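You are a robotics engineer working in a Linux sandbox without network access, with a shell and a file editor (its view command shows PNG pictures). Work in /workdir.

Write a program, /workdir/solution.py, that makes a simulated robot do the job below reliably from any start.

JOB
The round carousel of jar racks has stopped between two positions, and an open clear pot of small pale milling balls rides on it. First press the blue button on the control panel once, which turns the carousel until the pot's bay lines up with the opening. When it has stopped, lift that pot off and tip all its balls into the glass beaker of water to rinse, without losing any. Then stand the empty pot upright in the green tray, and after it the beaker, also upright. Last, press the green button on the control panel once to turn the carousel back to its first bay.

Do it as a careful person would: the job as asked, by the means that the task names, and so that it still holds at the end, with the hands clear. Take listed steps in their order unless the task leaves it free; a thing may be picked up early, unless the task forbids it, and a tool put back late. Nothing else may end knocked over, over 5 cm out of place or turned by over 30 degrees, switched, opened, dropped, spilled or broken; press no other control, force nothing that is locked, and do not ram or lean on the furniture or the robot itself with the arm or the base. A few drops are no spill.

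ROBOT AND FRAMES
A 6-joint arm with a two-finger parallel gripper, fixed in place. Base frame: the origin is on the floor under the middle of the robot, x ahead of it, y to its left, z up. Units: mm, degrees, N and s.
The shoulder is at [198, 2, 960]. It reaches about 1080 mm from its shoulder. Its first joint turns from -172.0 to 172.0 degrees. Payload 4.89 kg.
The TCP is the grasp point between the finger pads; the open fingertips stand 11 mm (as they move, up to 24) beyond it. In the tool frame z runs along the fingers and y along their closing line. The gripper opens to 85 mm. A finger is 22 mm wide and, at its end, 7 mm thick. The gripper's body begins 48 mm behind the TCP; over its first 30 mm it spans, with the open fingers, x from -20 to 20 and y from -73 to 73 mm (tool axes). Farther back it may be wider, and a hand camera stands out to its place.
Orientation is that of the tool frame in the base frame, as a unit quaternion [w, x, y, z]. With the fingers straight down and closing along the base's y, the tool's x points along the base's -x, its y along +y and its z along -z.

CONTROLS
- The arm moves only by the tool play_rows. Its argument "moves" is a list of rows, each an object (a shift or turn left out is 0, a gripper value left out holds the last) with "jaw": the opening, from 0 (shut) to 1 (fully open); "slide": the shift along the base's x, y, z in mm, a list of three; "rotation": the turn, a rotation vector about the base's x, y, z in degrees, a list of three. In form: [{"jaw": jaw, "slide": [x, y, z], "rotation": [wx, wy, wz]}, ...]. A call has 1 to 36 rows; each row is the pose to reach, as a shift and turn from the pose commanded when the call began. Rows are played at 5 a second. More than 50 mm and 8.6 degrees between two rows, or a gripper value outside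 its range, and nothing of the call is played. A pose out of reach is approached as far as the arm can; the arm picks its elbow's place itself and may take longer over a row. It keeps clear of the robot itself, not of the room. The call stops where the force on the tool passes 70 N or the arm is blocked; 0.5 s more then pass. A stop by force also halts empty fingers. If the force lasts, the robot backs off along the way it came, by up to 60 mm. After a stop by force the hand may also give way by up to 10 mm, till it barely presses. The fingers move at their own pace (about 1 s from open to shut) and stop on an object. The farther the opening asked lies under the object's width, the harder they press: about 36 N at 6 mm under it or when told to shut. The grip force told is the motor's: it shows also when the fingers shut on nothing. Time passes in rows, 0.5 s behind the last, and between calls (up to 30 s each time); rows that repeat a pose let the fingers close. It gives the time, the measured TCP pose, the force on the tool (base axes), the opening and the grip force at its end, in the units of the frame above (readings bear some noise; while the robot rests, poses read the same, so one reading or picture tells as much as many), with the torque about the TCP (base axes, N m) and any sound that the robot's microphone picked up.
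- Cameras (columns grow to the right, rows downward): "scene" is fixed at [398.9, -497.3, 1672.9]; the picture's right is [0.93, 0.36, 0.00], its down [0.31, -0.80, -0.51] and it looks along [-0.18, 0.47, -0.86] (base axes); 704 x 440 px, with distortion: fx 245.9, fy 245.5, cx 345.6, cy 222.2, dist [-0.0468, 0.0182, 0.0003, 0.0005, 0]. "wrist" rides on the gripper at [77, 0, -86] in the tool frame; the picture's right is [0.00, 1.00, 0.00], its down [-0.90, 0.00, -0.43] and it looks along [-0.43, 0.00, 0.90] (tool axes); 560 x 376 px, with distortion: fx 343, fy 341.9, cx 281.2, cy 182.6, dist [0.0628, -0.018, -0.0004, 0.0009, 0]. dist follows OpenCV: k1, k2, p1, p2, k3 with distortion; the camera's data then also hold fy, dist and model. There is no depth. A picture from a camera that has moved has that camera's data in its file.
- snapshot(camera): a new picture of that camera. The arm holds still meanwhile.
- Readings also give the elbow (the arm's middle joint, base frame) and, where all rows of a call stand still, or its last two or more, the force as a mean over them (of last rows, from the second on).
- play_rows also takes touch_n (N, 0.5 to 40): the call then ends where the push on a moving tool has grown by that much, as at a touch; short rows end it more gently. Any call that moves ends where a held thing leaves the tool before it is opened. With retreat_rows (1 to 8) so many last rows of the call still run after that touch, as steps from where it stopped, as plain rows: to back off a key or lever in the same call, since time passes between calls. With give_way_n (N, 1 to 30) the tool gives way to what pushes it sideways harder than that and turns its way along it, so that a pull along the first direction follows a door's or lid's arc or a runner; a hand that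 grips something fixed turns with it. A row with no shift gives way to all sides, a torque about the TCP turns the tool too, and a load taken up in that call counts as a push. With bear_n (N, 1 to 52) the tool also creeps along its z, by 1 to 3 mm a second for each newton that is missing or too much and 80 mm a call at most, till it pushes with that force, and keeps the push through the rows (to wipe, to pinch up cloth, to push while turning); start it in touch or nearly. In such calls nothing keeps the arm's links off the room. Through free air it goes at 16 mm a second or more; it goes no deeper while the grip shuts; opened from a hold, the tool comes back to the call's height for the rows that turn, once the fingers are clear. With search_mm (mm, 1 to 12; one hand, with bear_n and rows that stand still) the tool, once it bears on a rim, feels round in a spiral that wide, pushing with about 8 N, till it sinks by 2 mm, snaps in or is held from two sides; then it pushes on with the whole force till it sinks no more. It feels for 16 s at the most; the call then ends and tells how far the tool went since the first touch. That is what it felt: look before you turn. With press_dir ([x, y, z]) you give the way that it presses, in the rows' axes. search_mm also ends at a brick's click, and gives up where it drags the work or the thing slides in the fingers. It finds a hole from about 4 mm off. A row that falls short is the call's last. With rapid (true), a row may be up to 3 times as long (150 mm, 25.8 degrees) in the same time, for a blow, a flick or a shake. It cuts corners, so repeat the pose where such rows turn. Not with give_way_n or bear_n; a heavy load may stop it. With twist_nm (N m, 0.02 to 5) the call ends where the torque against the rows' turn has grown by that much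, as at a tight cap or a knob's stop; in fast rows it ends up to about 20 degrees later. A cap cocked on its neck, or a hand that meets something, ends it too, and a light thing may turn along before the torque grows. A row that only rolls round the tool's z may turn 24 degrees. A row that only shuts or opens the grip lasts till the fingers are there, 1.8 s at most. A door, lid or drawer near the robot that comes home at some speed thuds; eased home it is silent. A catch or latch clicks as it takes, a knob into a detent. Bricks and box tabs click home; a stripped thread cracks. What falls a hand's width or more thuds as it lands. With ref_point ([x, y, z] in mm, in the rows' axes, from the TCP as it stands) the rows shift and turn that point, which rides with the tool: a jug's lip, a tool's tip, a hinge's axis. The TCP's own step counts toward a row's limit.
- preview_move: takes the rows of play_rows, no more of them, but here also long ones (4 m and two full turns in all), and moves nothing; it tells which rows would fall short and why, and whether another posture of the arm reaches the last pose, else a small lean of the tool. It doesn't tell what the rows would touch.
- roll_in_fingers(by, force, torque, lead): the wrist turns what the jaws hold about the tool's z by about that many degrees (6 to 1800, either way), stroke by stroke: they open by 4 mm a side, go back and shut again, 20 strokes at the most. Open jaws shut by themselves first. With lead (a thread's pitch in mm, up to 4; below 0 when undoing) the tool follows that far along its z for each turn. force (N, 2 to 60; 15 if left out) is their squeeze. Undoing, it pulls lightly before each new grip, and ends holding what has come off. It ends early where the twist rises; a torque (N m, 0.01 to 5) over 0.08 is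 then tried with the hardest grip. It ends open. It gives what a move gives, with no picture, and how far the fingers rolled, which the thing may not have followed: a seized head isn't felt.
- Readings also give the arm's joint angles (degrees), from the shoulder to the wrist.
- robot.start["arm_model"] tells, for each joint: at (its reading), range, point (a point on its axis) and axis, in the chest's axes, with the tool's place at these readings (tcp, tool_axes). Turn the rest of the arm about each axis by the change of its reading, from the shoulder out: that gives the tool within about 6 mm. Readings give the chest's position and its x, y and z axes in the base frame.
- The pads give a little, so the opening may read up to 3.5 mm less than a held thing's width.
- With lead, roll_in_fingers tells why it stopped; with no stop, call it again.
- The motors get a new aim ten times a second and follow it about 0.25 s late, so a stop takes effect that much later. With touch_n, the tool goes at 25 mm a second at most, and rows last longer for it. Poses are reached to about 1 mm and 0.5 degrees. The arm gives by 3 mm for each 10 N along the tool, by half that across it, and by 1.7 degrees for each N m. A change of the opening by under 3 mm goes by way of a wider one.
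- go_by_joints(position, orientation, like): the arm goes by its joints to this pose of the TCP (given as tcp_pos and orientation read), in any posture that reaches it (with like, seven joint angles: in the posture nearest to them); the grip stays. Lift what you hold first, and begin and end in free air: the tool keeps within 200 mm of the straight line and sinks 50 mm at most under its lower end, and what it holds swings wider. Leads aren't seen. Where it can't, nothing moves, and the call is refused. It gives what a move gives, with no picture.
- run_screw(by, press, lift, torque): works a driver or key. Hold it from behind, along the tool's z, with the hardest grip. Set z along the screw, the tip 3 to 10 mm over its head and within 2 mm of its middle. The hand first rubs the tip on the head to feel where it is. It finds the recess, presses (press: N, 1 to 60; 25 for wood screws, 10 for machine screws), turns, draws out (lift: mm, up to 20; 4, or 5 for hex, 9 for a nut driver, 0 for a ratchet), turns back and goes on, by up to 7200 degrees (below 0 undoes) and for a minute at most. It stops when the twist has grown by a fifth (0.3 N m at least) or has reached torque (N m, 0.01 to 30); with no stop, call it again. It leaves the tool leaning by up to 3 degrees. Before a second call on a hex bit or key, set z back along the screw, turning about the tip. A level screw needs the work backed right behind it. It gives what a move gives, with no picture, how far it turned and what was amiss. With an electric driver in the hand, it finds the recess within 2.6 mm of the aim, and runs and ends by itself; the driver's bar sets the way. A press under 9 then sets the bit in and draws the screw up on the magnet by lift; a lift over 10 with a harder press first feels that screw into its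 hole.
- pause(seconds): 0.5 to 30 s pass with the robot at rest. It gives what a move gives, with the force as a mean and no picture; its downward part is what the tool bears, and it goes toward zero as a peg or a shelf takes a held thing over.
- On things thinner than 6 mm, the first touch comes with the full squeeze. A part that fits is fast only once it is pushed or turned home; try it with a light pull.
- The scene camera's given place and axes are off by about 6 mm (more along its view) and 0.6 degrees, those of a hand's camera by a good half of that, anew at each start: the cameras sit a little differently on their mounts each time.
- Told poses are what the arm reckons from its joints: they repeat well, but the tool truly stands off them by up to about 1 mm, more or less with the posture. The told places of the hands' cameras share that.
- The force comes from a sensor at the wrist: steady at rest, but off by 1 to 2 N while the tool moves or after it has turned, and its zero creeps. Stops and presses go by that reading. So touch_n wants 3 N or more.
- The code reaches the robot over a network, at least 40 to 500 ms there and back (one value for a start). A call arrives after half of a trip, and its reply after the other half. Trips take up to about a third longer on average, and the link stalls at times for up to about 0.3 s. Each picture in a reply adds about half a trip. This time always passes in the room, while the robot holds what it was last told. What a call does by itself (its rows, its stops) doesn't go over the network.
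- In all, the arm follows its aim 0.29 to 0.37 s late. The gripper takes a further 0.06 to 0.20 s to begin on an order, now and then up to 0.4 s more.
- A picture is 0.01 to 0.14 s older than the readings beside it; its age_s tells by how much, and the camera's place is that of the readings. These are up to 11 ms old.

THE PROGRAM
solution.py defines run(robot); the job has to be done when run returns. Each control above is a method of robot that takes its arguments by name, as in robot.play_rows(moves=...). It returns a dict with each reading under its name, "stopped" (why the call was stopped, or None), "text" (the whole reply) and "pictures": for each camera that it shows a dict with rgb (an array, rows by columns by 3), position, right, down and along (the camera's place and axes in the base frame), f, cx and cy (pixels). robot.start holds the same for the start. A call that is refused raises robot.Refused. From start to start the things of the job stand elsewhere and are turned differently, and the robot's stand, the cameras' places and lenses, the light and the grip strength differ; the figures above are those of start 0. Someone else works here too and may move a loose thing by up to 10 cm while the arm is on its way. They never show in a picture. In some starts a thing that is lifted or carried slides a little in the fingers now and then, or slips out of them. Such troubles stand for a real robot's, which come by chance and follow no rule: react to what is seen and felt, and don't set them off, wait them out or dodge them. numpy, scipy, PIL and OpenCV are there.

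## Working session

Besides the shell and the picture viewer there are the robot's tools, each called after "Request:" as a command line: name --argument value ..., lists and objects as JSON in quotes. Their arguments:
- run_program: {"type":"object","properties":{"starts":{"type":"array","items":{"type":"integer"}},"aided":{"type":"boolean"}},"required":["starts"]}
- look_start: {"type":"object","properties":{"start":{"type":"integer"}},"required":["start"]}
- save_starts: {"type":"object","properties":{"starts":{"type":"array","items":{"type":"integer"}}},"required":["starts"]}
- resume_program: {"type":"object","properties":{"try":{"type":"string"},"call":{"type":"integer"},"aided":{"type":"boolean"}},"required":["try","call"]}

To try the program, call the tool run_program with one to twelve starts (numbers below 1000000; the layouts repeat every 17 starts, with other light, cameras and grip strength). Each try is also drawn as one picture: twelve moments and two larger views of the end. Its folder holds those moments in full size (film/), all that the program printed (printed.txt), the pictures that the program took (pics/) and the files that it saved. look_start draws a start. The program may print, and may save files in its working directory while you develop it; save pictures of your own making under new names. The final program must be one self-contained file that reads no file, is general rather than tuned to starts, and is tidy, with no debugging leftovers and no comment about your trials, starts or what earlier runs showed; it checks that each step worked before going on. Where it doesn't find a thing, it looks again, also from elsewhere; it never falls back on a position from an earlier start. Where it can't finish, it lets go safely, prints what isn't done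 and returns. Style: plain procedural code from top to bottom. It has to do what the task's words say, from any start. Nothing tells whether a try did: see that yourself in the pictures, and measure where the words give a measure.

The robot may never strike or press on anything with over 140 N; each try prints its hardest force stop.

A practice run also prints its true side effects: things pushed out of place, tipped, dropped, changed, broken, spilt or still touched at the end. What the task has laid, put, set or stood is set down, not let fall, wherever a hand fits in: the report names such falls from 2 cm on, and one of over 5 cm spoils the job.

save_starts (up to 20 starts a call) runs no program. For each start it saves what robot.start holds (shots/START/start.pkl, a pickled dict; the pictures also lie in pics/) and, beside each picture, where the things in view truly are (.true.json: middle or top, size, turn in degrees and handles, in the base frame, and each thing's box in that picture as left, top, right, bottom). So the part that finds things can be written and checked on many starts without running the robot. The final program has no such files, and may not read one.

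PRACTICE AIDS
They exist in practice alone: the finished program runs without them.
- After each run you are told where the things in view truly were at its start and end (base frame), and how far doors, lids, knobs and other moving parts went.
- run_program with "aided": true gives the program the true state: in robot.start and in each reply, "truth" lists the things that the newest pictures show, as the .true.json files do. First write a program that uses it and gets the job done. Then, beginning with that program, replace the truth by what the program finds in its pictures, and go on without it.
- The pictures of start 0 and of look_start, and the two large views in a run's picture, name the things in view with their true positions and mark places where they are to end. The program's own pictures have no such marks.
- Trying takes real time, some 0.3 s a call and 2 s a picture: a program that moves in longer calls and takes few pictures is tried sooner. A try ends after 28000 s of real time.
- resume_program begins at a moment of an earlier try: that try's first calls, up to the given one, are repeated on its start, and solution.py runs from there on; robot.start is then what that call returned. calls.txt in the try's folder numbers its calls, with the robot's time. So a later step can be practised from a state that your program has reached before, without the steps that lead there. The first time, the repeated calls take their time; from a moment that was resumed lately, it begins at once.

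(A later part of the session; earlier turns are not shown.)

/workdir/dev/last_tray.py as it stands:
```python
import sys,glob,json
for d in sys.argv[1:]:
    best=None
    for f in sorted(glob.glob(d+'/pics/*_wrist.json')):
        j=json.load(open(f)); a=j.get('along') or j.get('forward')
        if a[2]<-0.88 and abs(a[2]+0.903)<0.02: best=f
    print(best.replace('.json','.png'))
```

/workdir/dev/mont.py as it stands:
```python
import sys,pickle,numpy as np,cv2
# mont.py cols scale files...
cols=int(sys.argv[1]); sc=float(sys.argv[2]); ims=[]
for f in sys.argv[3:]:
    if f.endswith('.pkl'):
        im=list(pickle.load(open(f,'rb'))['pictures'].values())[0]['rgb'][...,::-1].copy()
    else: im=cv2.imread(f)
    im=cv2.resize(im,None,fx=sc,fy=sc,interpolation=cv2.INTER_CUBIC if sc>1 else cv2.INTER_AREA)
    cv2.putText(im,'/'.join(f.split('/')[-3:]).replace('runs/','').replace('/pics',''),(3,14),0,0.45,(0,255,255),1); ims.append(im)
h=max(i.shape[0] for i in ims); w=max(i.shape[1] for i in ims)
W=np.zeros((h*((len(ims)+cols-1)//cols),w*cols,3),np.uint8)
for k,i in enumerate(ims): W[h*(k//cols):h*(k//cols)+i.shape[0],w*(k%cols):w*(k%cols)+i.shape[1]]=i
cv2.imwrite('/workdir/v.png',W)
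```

View /workdir/v.png

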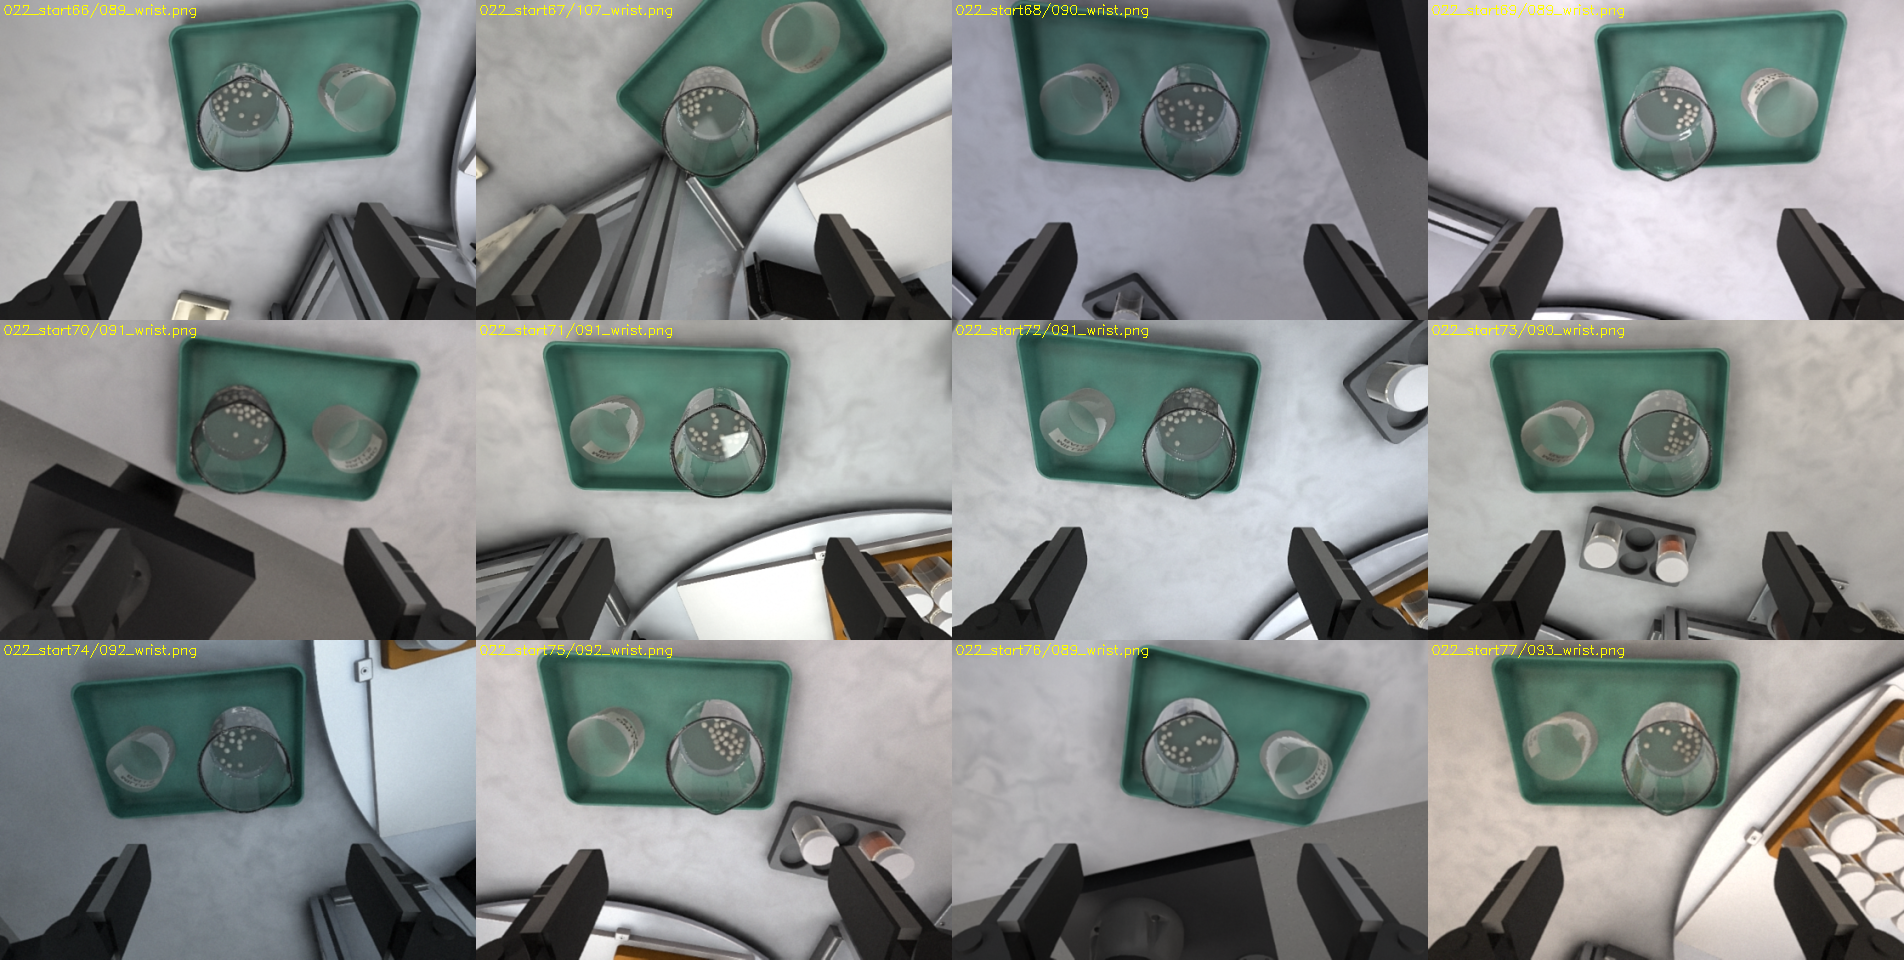

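```bash
cd /workdir; F=$(for d in runs/022_start*; do ls $d/pics/*_wrist.png | tail -1; done); G=$(ls runs/022_start67/pics/*_wrist.png | sed -n 20,27p); python dev/mont.py 4 0.75 $F $G; for s in 75 77; do sed -n 1,12p runs/022_start$s/calls.txt | tr '\n' ';'; echo; done
```

```text
1 1.1 s play_rows;2 4.8 s play_rows;3 8.8 s play_rows;4 8.9 s snapshot;5 9.7 s preview_move;6 12.2 s play_rows;7 12.3 s snapshot;8 15.1 s play_rows;9 15.2 s preview_move;10 18.5 s play_rows;11 18.6 s snapshot;12 20.4 s play_rows;
1 1.1 s play_rows;2 5.0 s play_rows;3 9.0 s play_rows;4 9.3 s snapshot;5 10.2 s preview_move;6 12.9 s play_rows;7 13.1 s snapshot;8 15.9 s play_rows;9 16.2 s preview_move;10 19.6 s play_rows;11 19.9 s snapshot;12 22.1 s play_rows;
```

View /workdir/v.png

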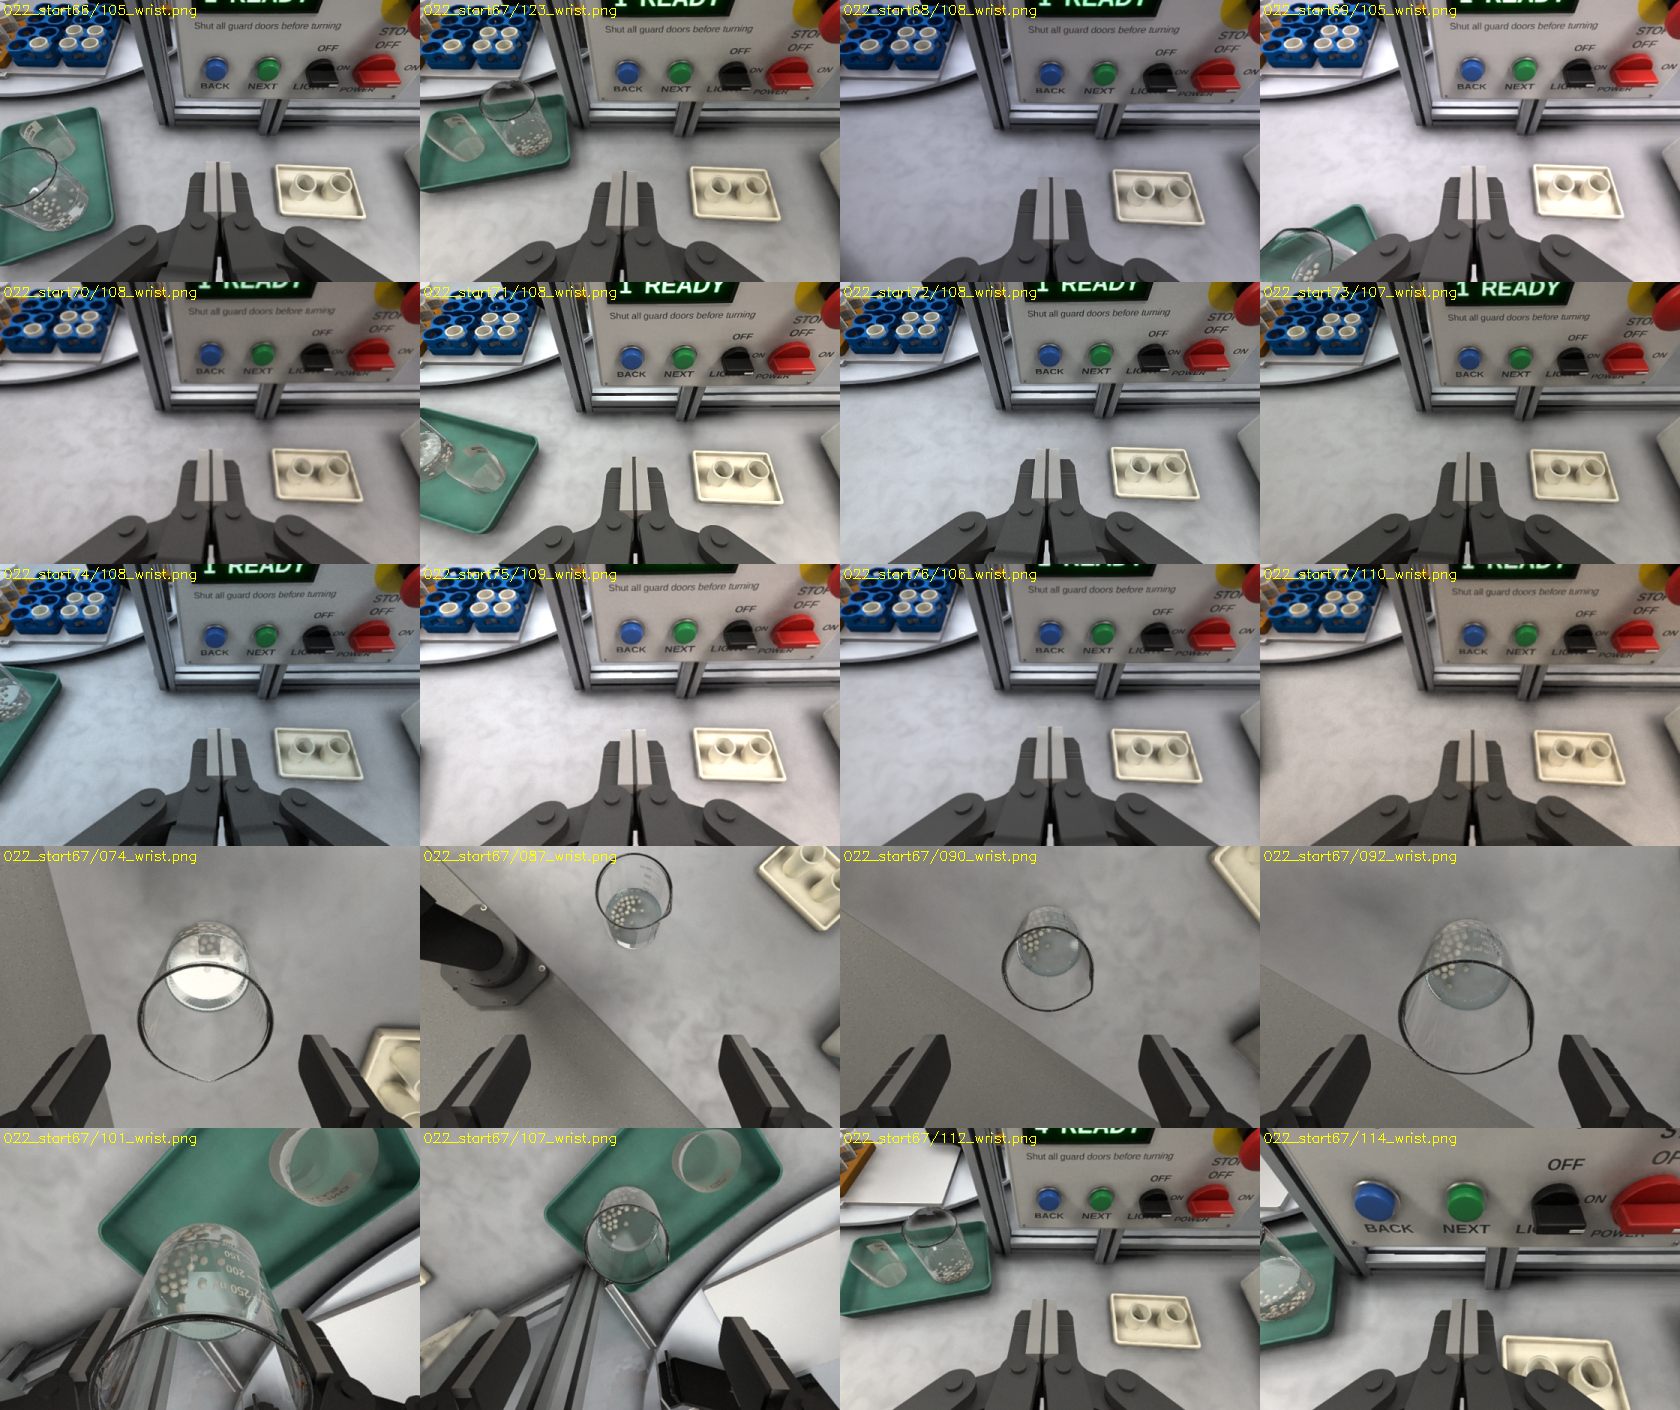

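Request:
run_program --starts '[78,79,80,81,82]'

```text
start 78: the program ran to its end; ended at 138 s after 87 calls; force stops 0; side effects: none; picture: runs/023_start78/film.png
truly, at the start (base frame, mm): back button middle [602.0, -525.0, 1018.0], slid to -0.0 (shut 0.0, open 4.0); ball pot middle [811.0, -1.0, 913.0], turned -50.0 degrees; lab beaker middle [359.0, -528.0, 897.0], turned 151.0 degrees; jar tray top [443.0, -223.0, 854.0], turned 60.0 degrees; next button middle [602.0, -580.0, 1018.0], slid to -0.0 (shut 0.0, open 4.0)
truly, at the end (base frame, mm): back button middle [602.0, -525.0, 1018.0], slid to -0.0 (shut 0.0, open 4.0); ball pot middle [416.0, -268.0, 884.0], turned 60.0 degrees; lab beaker middle [467.0, -184.0, 901.0], turned 166.0 degrees; jar tray top [443.0, -223.0, 854.0], turned 60.0 degrees; next button middle [602.0, -580.0, 1018.0], slid to -0.0 (shut 0.0, open 4.0); cell light switch middle [597.0, -635.0, 1016.0], turned to 90.0 degrees (shut 0.0, open 90.0); emergency stop button middle [580.0, -690.0, 1093.0], slid to 0.0 (shut 0.0, open 8.0); cell power switch middle [598.0, -690.0, 1016.0], turned to 90.0 degrees (shut 0.0, open 90.0); crucible middle [533.0, -645.0, 872.0], turned -90.0 degrees; crucible middle [533.0, -690.0, 872.0], turned -53.0 degrees; firing tray middle [535.0, -670.0, 857.0], turned -92.0 degrees; jar tray middle [443.0, -223.0, 864.0], turned 60.0 degrees; jar mixer middle [495.0, -895.0, 900.0], turned -90.0 degrees
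truly, parts that move: back button slides from 0 (shut) to 4 (open) mm: -0 at the start, -0 to 2.9 on the way, -0 at the end; next button slides from 0 (shut) to 4 (open) mm: -0 at the start, -0 to 3.2 on the way, -0 at the end; emergency stop button slides from 0 (shut) to 8 (open) mm: 0 at the start, 0 to 0 on the way, 0 at the end; cell light switch turns from 0 (shut) to 90 (open) degrees: 90 at the start, 90 to 90 on the way, 90 at the end; cell power switch turns from 0 (shut) to 90 (open) degrees: 90 at the start, 90 to 90 on the way, 90 at the end; mixer start button slides from 0 (shut) to 4 (open) mm: -0 at the start, -0 to -0 on the way, -0 at the end; mixer hood turns from 0 (shut) to 80 (open) degrees: -0 at the start, -0 to -0 on the way, -0 at the end; mixer time dial turns from 0 (shut) to 90 (open) degrees: 0 at the start, 0 to 0 on the way, 0 at the end
Done.

start 79: the program ran to its end; ended at 158 s after 85 calls; force stops 0; side effects: none; picture: runs/023_start79/film.png
truly, at the start (base frame, mm): back button middle [652.0, -475.0, 1018.0], slid to -0.0 (shut 0.0, open 4.0); ball pot middle [848.0, 44.0, 913.0], turned -106.0 degrees; lab beaker middle [356.0, -503.0, 897.0], turned -85.0 degrees; jar tray top [399.0, -26.0, 854.0], turned 125.0 degrees; next button middle [652.0, -530.0, 1018.0], slid to -0.0 (shut 0.0, open 4.0)
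truly, at the end (base frame, mm): back button middle [652.0, -475.0, 1018.0], slid to -0.0 (shut 0.0, open 4.0); ball pot middle [428.0, -72.0, 884.0], turned 74.0 degrees; lab beaker middle [370.0, 14.0, 901.0], turned 39.0 degrees; jar tray top [399.0, -26.0, 854.0], turned 125.0 degrees; next button middle [652.0, -530.0, 1018.0], slid to -0.0 (shut 0.0, open 4.0); cell light switch middle [647.0, -585.0, 1016.0], turned to 90.0 degrees (shut 0.0, open 90.0); emergency stop button middle [630.0, -640.0, 1093.0], slid to 0.0 (shut 0.0, open 8.0); cell power switch middle [648.0, -640.0, 1016.0], turned to 90.0 degrees (shut 0.0, open 90.0); crucible middle [583.0, -595.0, 872.0], turned -90.0 degrees; crucible middle [583.0, -640.0, 872.0], turned -53.0 degrees; firing tray middle [585.0, -620.0, 857.0], turned -92.0 degrees; jar mixer middle [545.0, -845.0, 900.0], turned -90.0 degrees
truly, parts that move: back button slides from 0 (shut) to 4 (open) mm: -0 at the start, -0 to 3.2 on the way, -0 at the end; next button slides from 0 (shut) to 4 (open) mm: -0 at the start, -0 to 3.2 on the way, -0 at the end; emergency stop button slides from 0 (shut) to 8 (open) mm: 0 at the start, 0 to 0 on the way, 0 at the end; cell light switch turns from 0 (shut) to 90 (open) degrees: 90 at the start, 90 to 90 on the way, 90 at the end; cell power switch turns from 0 (shut) to 90 (open) degrees: 90 at the start, 90 to 90 on the way, 90 at the end; mixer hood turns from 0 (shut) to 80 (open) degrees: -0 at the start, -0 to -0 on the way, -0 at the end; mixer cup turns from 0 (shut) to 360 (open) degrees: -0 at the start, -0 to -0 on the way, -0 at the end; mixer start button slides from 0 (shut) to 4 (open) mm: -0 at the start, -0 to -0 on the way, -0 at the end
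Done.

start 80: the program ran to its end; ended at 165 s after 105 calls; force stops 0; side effects: none; picture: runs/023_start80/film.png
truly, at the start (base frame, mm): back button middle [602.0, -525.0, 1018.0], slid to -0.0 (shut 0.0, open 4.0); ball pot middle [794.0, -2.0, 913.0], turned 78.0 degrees; lab beaker middle [357.0, -160.0, 897.0], turned -110.0 degrees; jar tray top [597.0, -136.0, 854.0], turned -81.0 degrees; next button middle [602.0, -580.0, 1018.0], slid to -0.0 (shut 0.0, open 4.0); ethanol pump middle [595.0, 300.0, 1046.0], slid to -0.0 (shut 0.0, open 20.0); jar lid middle [541.0, 25.0, 901.0], turned -50.0 degrees; jar lid middle [541.0, 105.0, 901.0], turned -90.0 degrees; sample jar middle [541.0, 25.0, 878.0], turned -50.0 degrees; slurry jar middle [541.0, 105.0, 878.0], turned -90.0 degrees
truly, at the end (base frame, mm): back button middle [602.0, -525.0, 1018.0], slid to -0.0 (shut 0.0, open 4.0); ball pot middle [607.0, -186.0, 884.0], turned -152.0 degrees; lab beaker middle [589.0, -87.0, 901.0], turned 13.0 degrees; jar tray top [597.0, -136.0, 854.0], turned -81.0 degrees; next button middle [602.0, -580.0, 1018.0], slid to -0.0 (shut 0.0, open 4.0); cell light switch middle [597.0, -635.0, 1016.0], turned to 90.0 degrees (shut 0.0, open 90.0); emergency stop button middle [580.0, -690.0, 1093.0], slid to 0.0 (shut 0.0, open 8.0); cell power switch middle [598.0, -690.0, 1016.0], turned to 90.0 degrees (shut 0.0, open 90.0); crucible middle [533.0, -645.0, 872.0], turned -90.0 degrees; crucible middle [533.0, -690.0, 872.0], turned -53.0 degrees; firing tray middle [535.0, -670.0, 857.0], turned -92.0 degrees; jar mixer middle [495.0, -895.0, 900.0], turned -90.0 degrees
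truly, parts that move: back button slides from 0 (shut) to 4 (open) mm: -0 at the start, -0 to 3.2 on the way, -0 at the end; next button slides from 0 (shut) to 4 (open) mm: -0 at the start, -0 to 3.3 on the way, -0 at the end; ethanol pump slides from 0 (shut) to 20 (open) mm: -0 at the start, -0 to -0 on the way, -0 at the end; cell light switch turns from 0 (shut) to 90 (open) degrees: 90 at the start, 90 to 90 on the way, 90 at the end; emergency stop button slides from 0 (shut) to 8 (open) mm: 0 at the start, 0 to 0 on the way, 0 at the end; cell power switch turns from 0 (shut) to 90 (open) degrees: 90 at the start, 90 to 90 on the way, 90 at the end
Done.

start 81: the program ran to its end; ended at 151 s after 86 calls; force stops 0; side effects: none; picture: runs/023_start81/film.png
truly, at the start (base frame, mm): back button middle [602.0, -575.0, 1018.0], slid to -0.0 (shut 0.0, open 4.0); ball pot middle [825.0, -37.0, 913.0], turned -36.0 degrees; lab beaker middle [295.0, -336.0, 897.0], turned 164.0 degrees; jar tray top [518.0, -417.0, 854.0], turned -45.0 degrees; next button middle [602.0, -630.0, 1018.0], slid to -0.0 (shut 0.0, open 4.0)
truly, at the end (base frame, mm): back button middle [602.0, -575.0, 1018.0], slid to -0.0 (shut 0.0, open 4.0); ball pot middle [481.0, -381.0, 884.0], turned 89.0 degrees; lab beaker middle [552.0, -448.0, 901.0], turned -141.0 degrees; jar tray top [518.0, -417.0, 854.0], turned -45.0 degrees; next button middle [602.0, -630.0, 1018.0], slid to -0.0 (shut 0.0, open 4.0); cell light switch middle [597.0, -685.0, 1016.0], turned to 90.0 degrees (shut 0.0, open 90.0); emergency stop button middle [580.0, -740.0, 1093.0], slid to 0.0 (shut 0.0, open 8.0); cell power switch middle [598.0, -740.0, 1016.0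], turned to 90.0 degrees (shut 0.0, open 90.0); crucible middle [533.0, -695.0, 872.0], turned -90.0 degrees; crucible middle [533.0, -740.0, 872.0], turned -53.0 degrees; jar tray middle [518.0, -417.0, 864.0], turned -45.0 degrees; firing tray middle [535.0, -720.0, 857.0], turned -92.0 degrees; jar mixer middle [495.0, -945.0, 900.0], turned -90.0 degrees
truly, parts that move: back button slides from 0 (shut) to 4 (open) mm: -0 at the start, -0 to 3.1 on the way, -0 at the end; next button slides from 0 (shut) to 4 (open) mm: -0 at the start, -0 to 3.2 on the way, -0 at the end; cell light switch turns from 0 (shut) to 90 (open) degrees: 90 at the start, 90 to 90 on the way, 90 at the end; cell power switch turns from 0 (shut) to 90 (open) degrees: 90 at the start, 90 to 90 on the way, 90 at the end; emergency stop button slides from 0 (shut) to 8 (open) mm: 0 at the start, 0 to 0 on the way, 0 at the end
Done.

start 82: the program ran to its end; ended at 151 s after 85 calls; force stops 0; side effects: none; picture: runs/023_start82/film.png
truly, at the start (base frame, mm): back button middle [702.0, -475.0, 1018.0], slid to -0.0 (shut 0.0, open 4.0); ball pot middle [922.0, 59.0, 913.0], turned -171.0 degrees; lab beaker middle [508.0, -538.0, 897.0], turned 49.0 degrees; jar tray top [465.0, -45.0, 854.0], turned -13.0 degrees; next button middle [702.0, -530.0, 1018.0], slid to -0.0 (shut 0.0, open 4.0)
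truly, at the end (base frame, mm): back button middle [702.0, -475.0, 1018.0], slid to -0.0 (shut 0.0, open 4.0); ball pot middle [518.0, -57.0, 884.0], turned 44.0 degrees; lab beaker middle [421.0, -38.0, 901.0], turned 74.0 degrees; jar tray top [465.0, -45.0, 854.0], turned -13.0 degrees; next button middle [702.0, -530.0, 1018.0], slid to -0.0 (shut 0.0, open 4.0); cell light switch middle [697.0, -585.0, 1016.0], turned to 90.0 degrees (shut 0.0, open 90.0); emergency stop button middle [680.0, -640.0, 1093.0], slid to 0.0 (shut 0.0, open 8.0); cell power switch middle [698.0, -640.0, 1016.0], turned to 90.0 degrees (shut 0.0, open 90.0); crucible middle [633.0, -595.0, 872.0], turned -90.0 degrees; crucible middle [633.0, -640.0, 872.0], turned -53.0 degrees; firing tray middle [635.0, -620.0, 857.0], turned -92.0 degrees; mixer hood middle [600.0, -845.0, 977.0], turned to -0.0 degrees (shut 0.0, open 80.0); mixer cup middle [600.0, -845.0, 940.0], turned to -0.0 degrees (shut 0.0, open 360.0); jar mixer middle [595.0, -845.0, 900.0], turned -90.0 degrees
truly, parts that move: back button slides from 0 (shut) to 4 (open) mm: -0 at the start, -0 to 3.2 on the way, -0 at the end; next button slides from 0 (shut) to 4 (open) mm: -0 at the start, -0 to 3.2 on the way, -0 at the end; emergency stop button slides from 0 (shut) to 8 (open) mm: 0 at the start, 0 to 0 on the way, 0 at the end; cell light switch turns from 0 (shut) to 90 (open) degrees: 90 at the start, 90 to 90 on the way, 90 at the end; cell power switch turns from 0 (shut) to 90 (open) degrees: 90 at the start, 90 to 90 on the way, 90 at the end; mixer hood turns from 0 (shut) to 80 (open) degrees: -0 at the start, -0 to -0 on the way, -0 at the end; mixer cup turns from 0 (shut) to 360 (open) degrees: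 -0 at the start, -0 to -0 on the way, -0 at the end; mixer time dial turns from 0 (shut) to 90 (open) degrees: 0 at the start, 0 to 0 on the way, 0 at the end
Done.
```

```bash
cd /workdir; md5sum solution.py; cut -d' ' -f1,2,4 runs/023_start80/calls.txt | sed 's/play_rows/R/;s/snapshot/S/;s/preview_move/P/' | tr '\n' ';'; echo; F=$(python dev/last_tray.py runs/023_start*); E=$(for d in runs/023_start*; do ls $d/pics/*_wrist.png | tail -1; done); G=$(ls runs/023_start80/pics/*_wrist.png | sed -n 9,28p); python dev/mont.py 5 0.62 $F $E $G
```

```text
4f1a9991ecfbde4910a3674256d7e842  solution.py
1 1.1 R;2 4.9 R;3 8.8 R;4 8.8 S;5 9.5 P;6 12.2 R;7 12.2 S;8 14.9 R;9 14.9 P;10 18.3 R;11 18.3 S;12 20.3 R;13 20.3 S;14 22.1 R;15 25.1 R;16 27.3 R;17 27.3 S;18 28.9 pause;19 29.0 S;20 31.3 R;21 31.5 P;22 34.7 R;23 34.7 S;24 35.4 P;25 37.5 R;26 37.6 S;27 39.9 R;28 39.9 S;29 43.4 R;30 43.4 S;31 46.0 R;32 47.7 R;33 51.1 R;34 51.1 S;35 52.5 P;36 56.3 R;37 56.3 S;38 59.4 R;39 59.5 S;40 62.4 R;41 62.5 S;42 68.0 R;43 69.2 pause;44 73.8 R;45 73.8 S;46 74.5 P;47 78.3 R;48 78.3 S;49 80.4 R;50 85.0 R;51 86.6 R;52 89.1 R;53 89.1 S;54 90.9 R;55 91.1 P;56 93.8 R;57 93.9 S;58 94.1 P;59 96.4 R;60 96.5 S;61 98.3 R;62 98.4 S;63 101.7 R;64 103.4 R;65 105.1 R;66 106.7 R;67 108.2 R;68 110.5 R;69 111.7 R;70 111.8 P;71 113.9 R;72 114.0 S;73 114.2 P;74 116.5 R;75 116.5 S;76 118.4 R;77 118.4 S;78 121.5 R;79 123.2 R;80 125.0 R;81 126.5 R;82 126.7 P;83 131.0 R;84 131.1 S;85 132.9 R;86 137.5 R;87 139.1 R;88 141.4 R;89 141.4 S;90 143.9 R;91 144.0 P;92 150.9 R;93 151.0 S;94 152.9 R;95 153.0 S;96 154.8 R;97 157.6 R;98 159.7 R;99 159.7 S;100 161.3 pause;101 161.3 S;102 162.9 pause;103 163.0 S;104 164.6 pause;105 164.6 S;
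```

View /workdir/v.png

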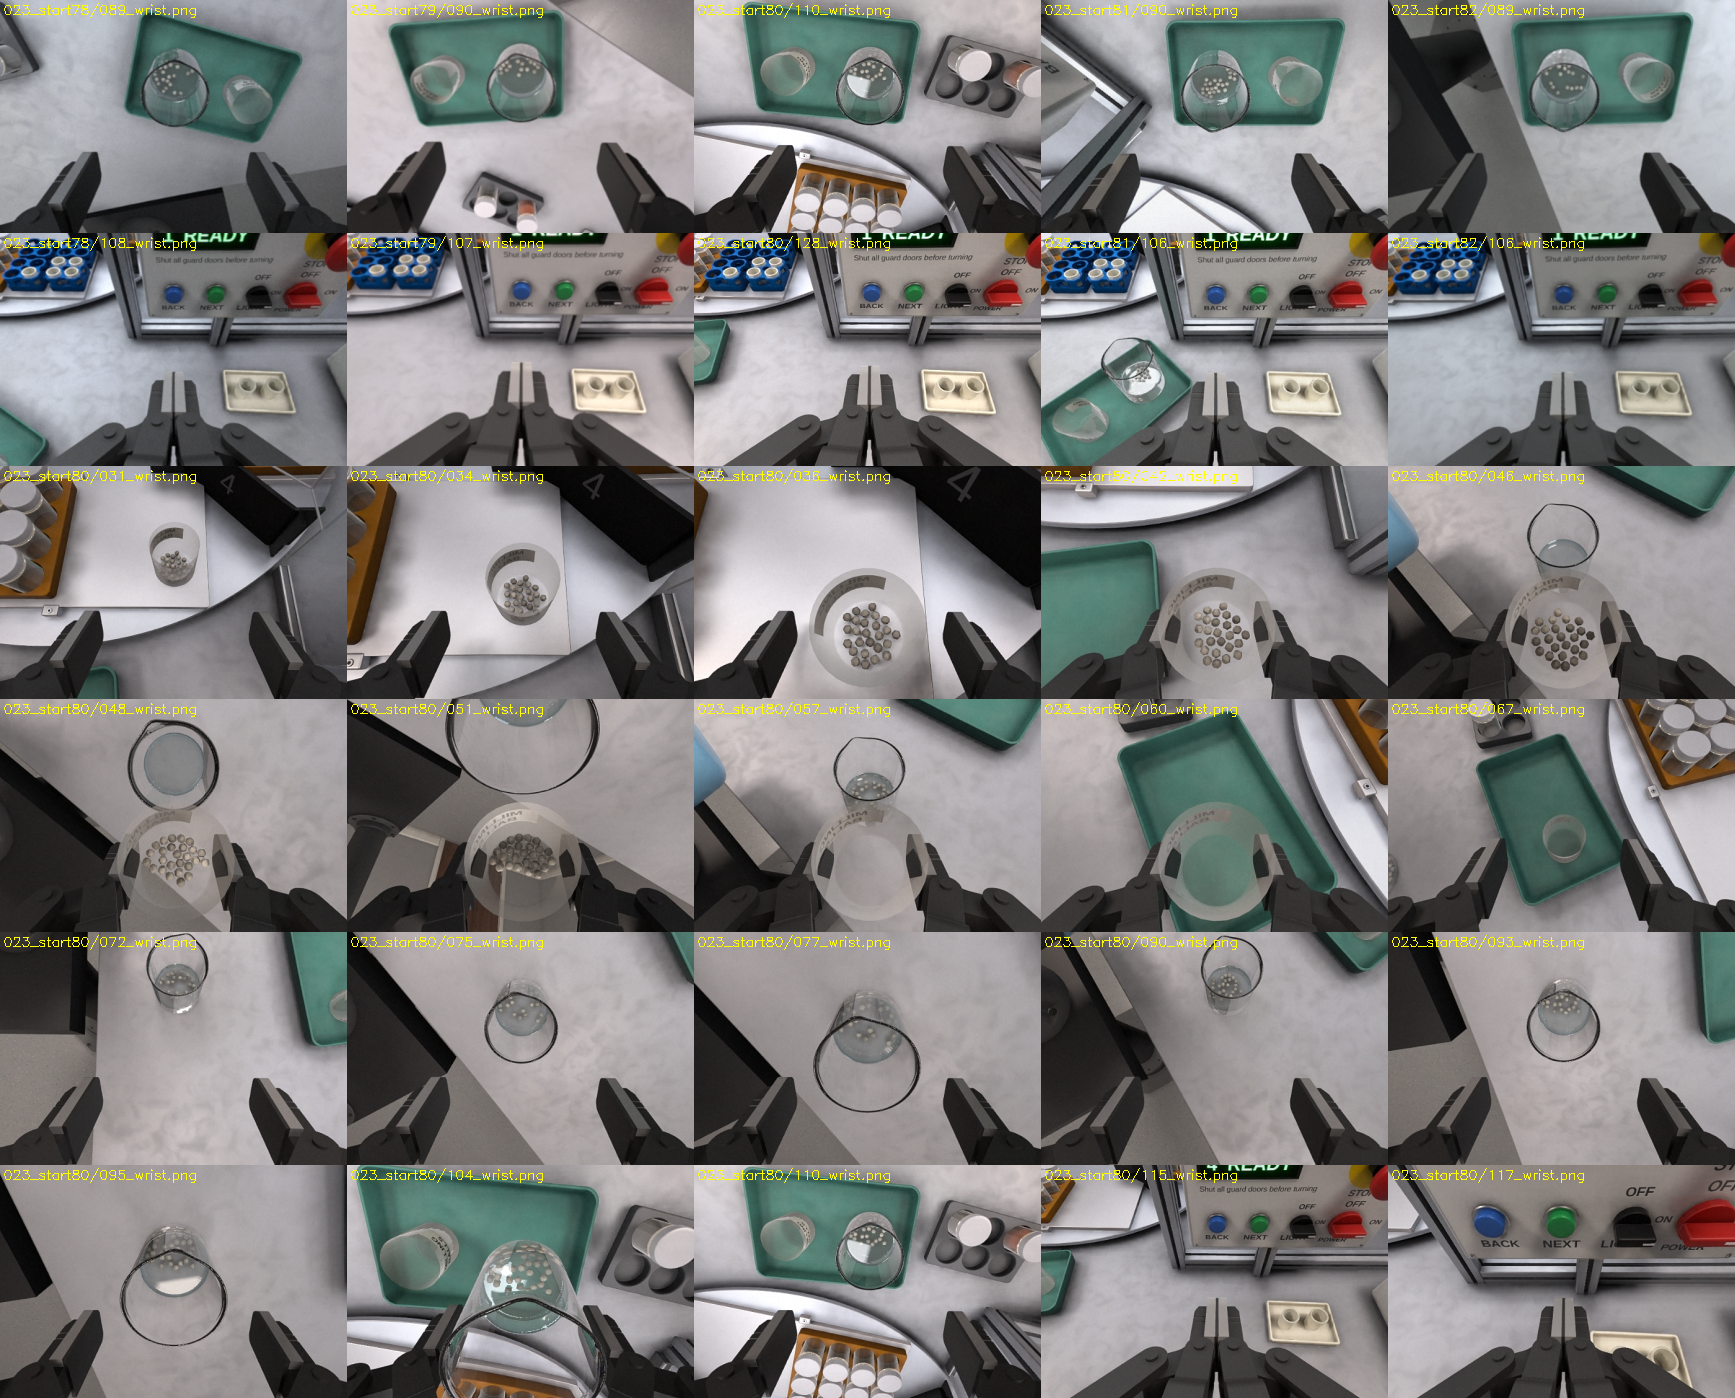

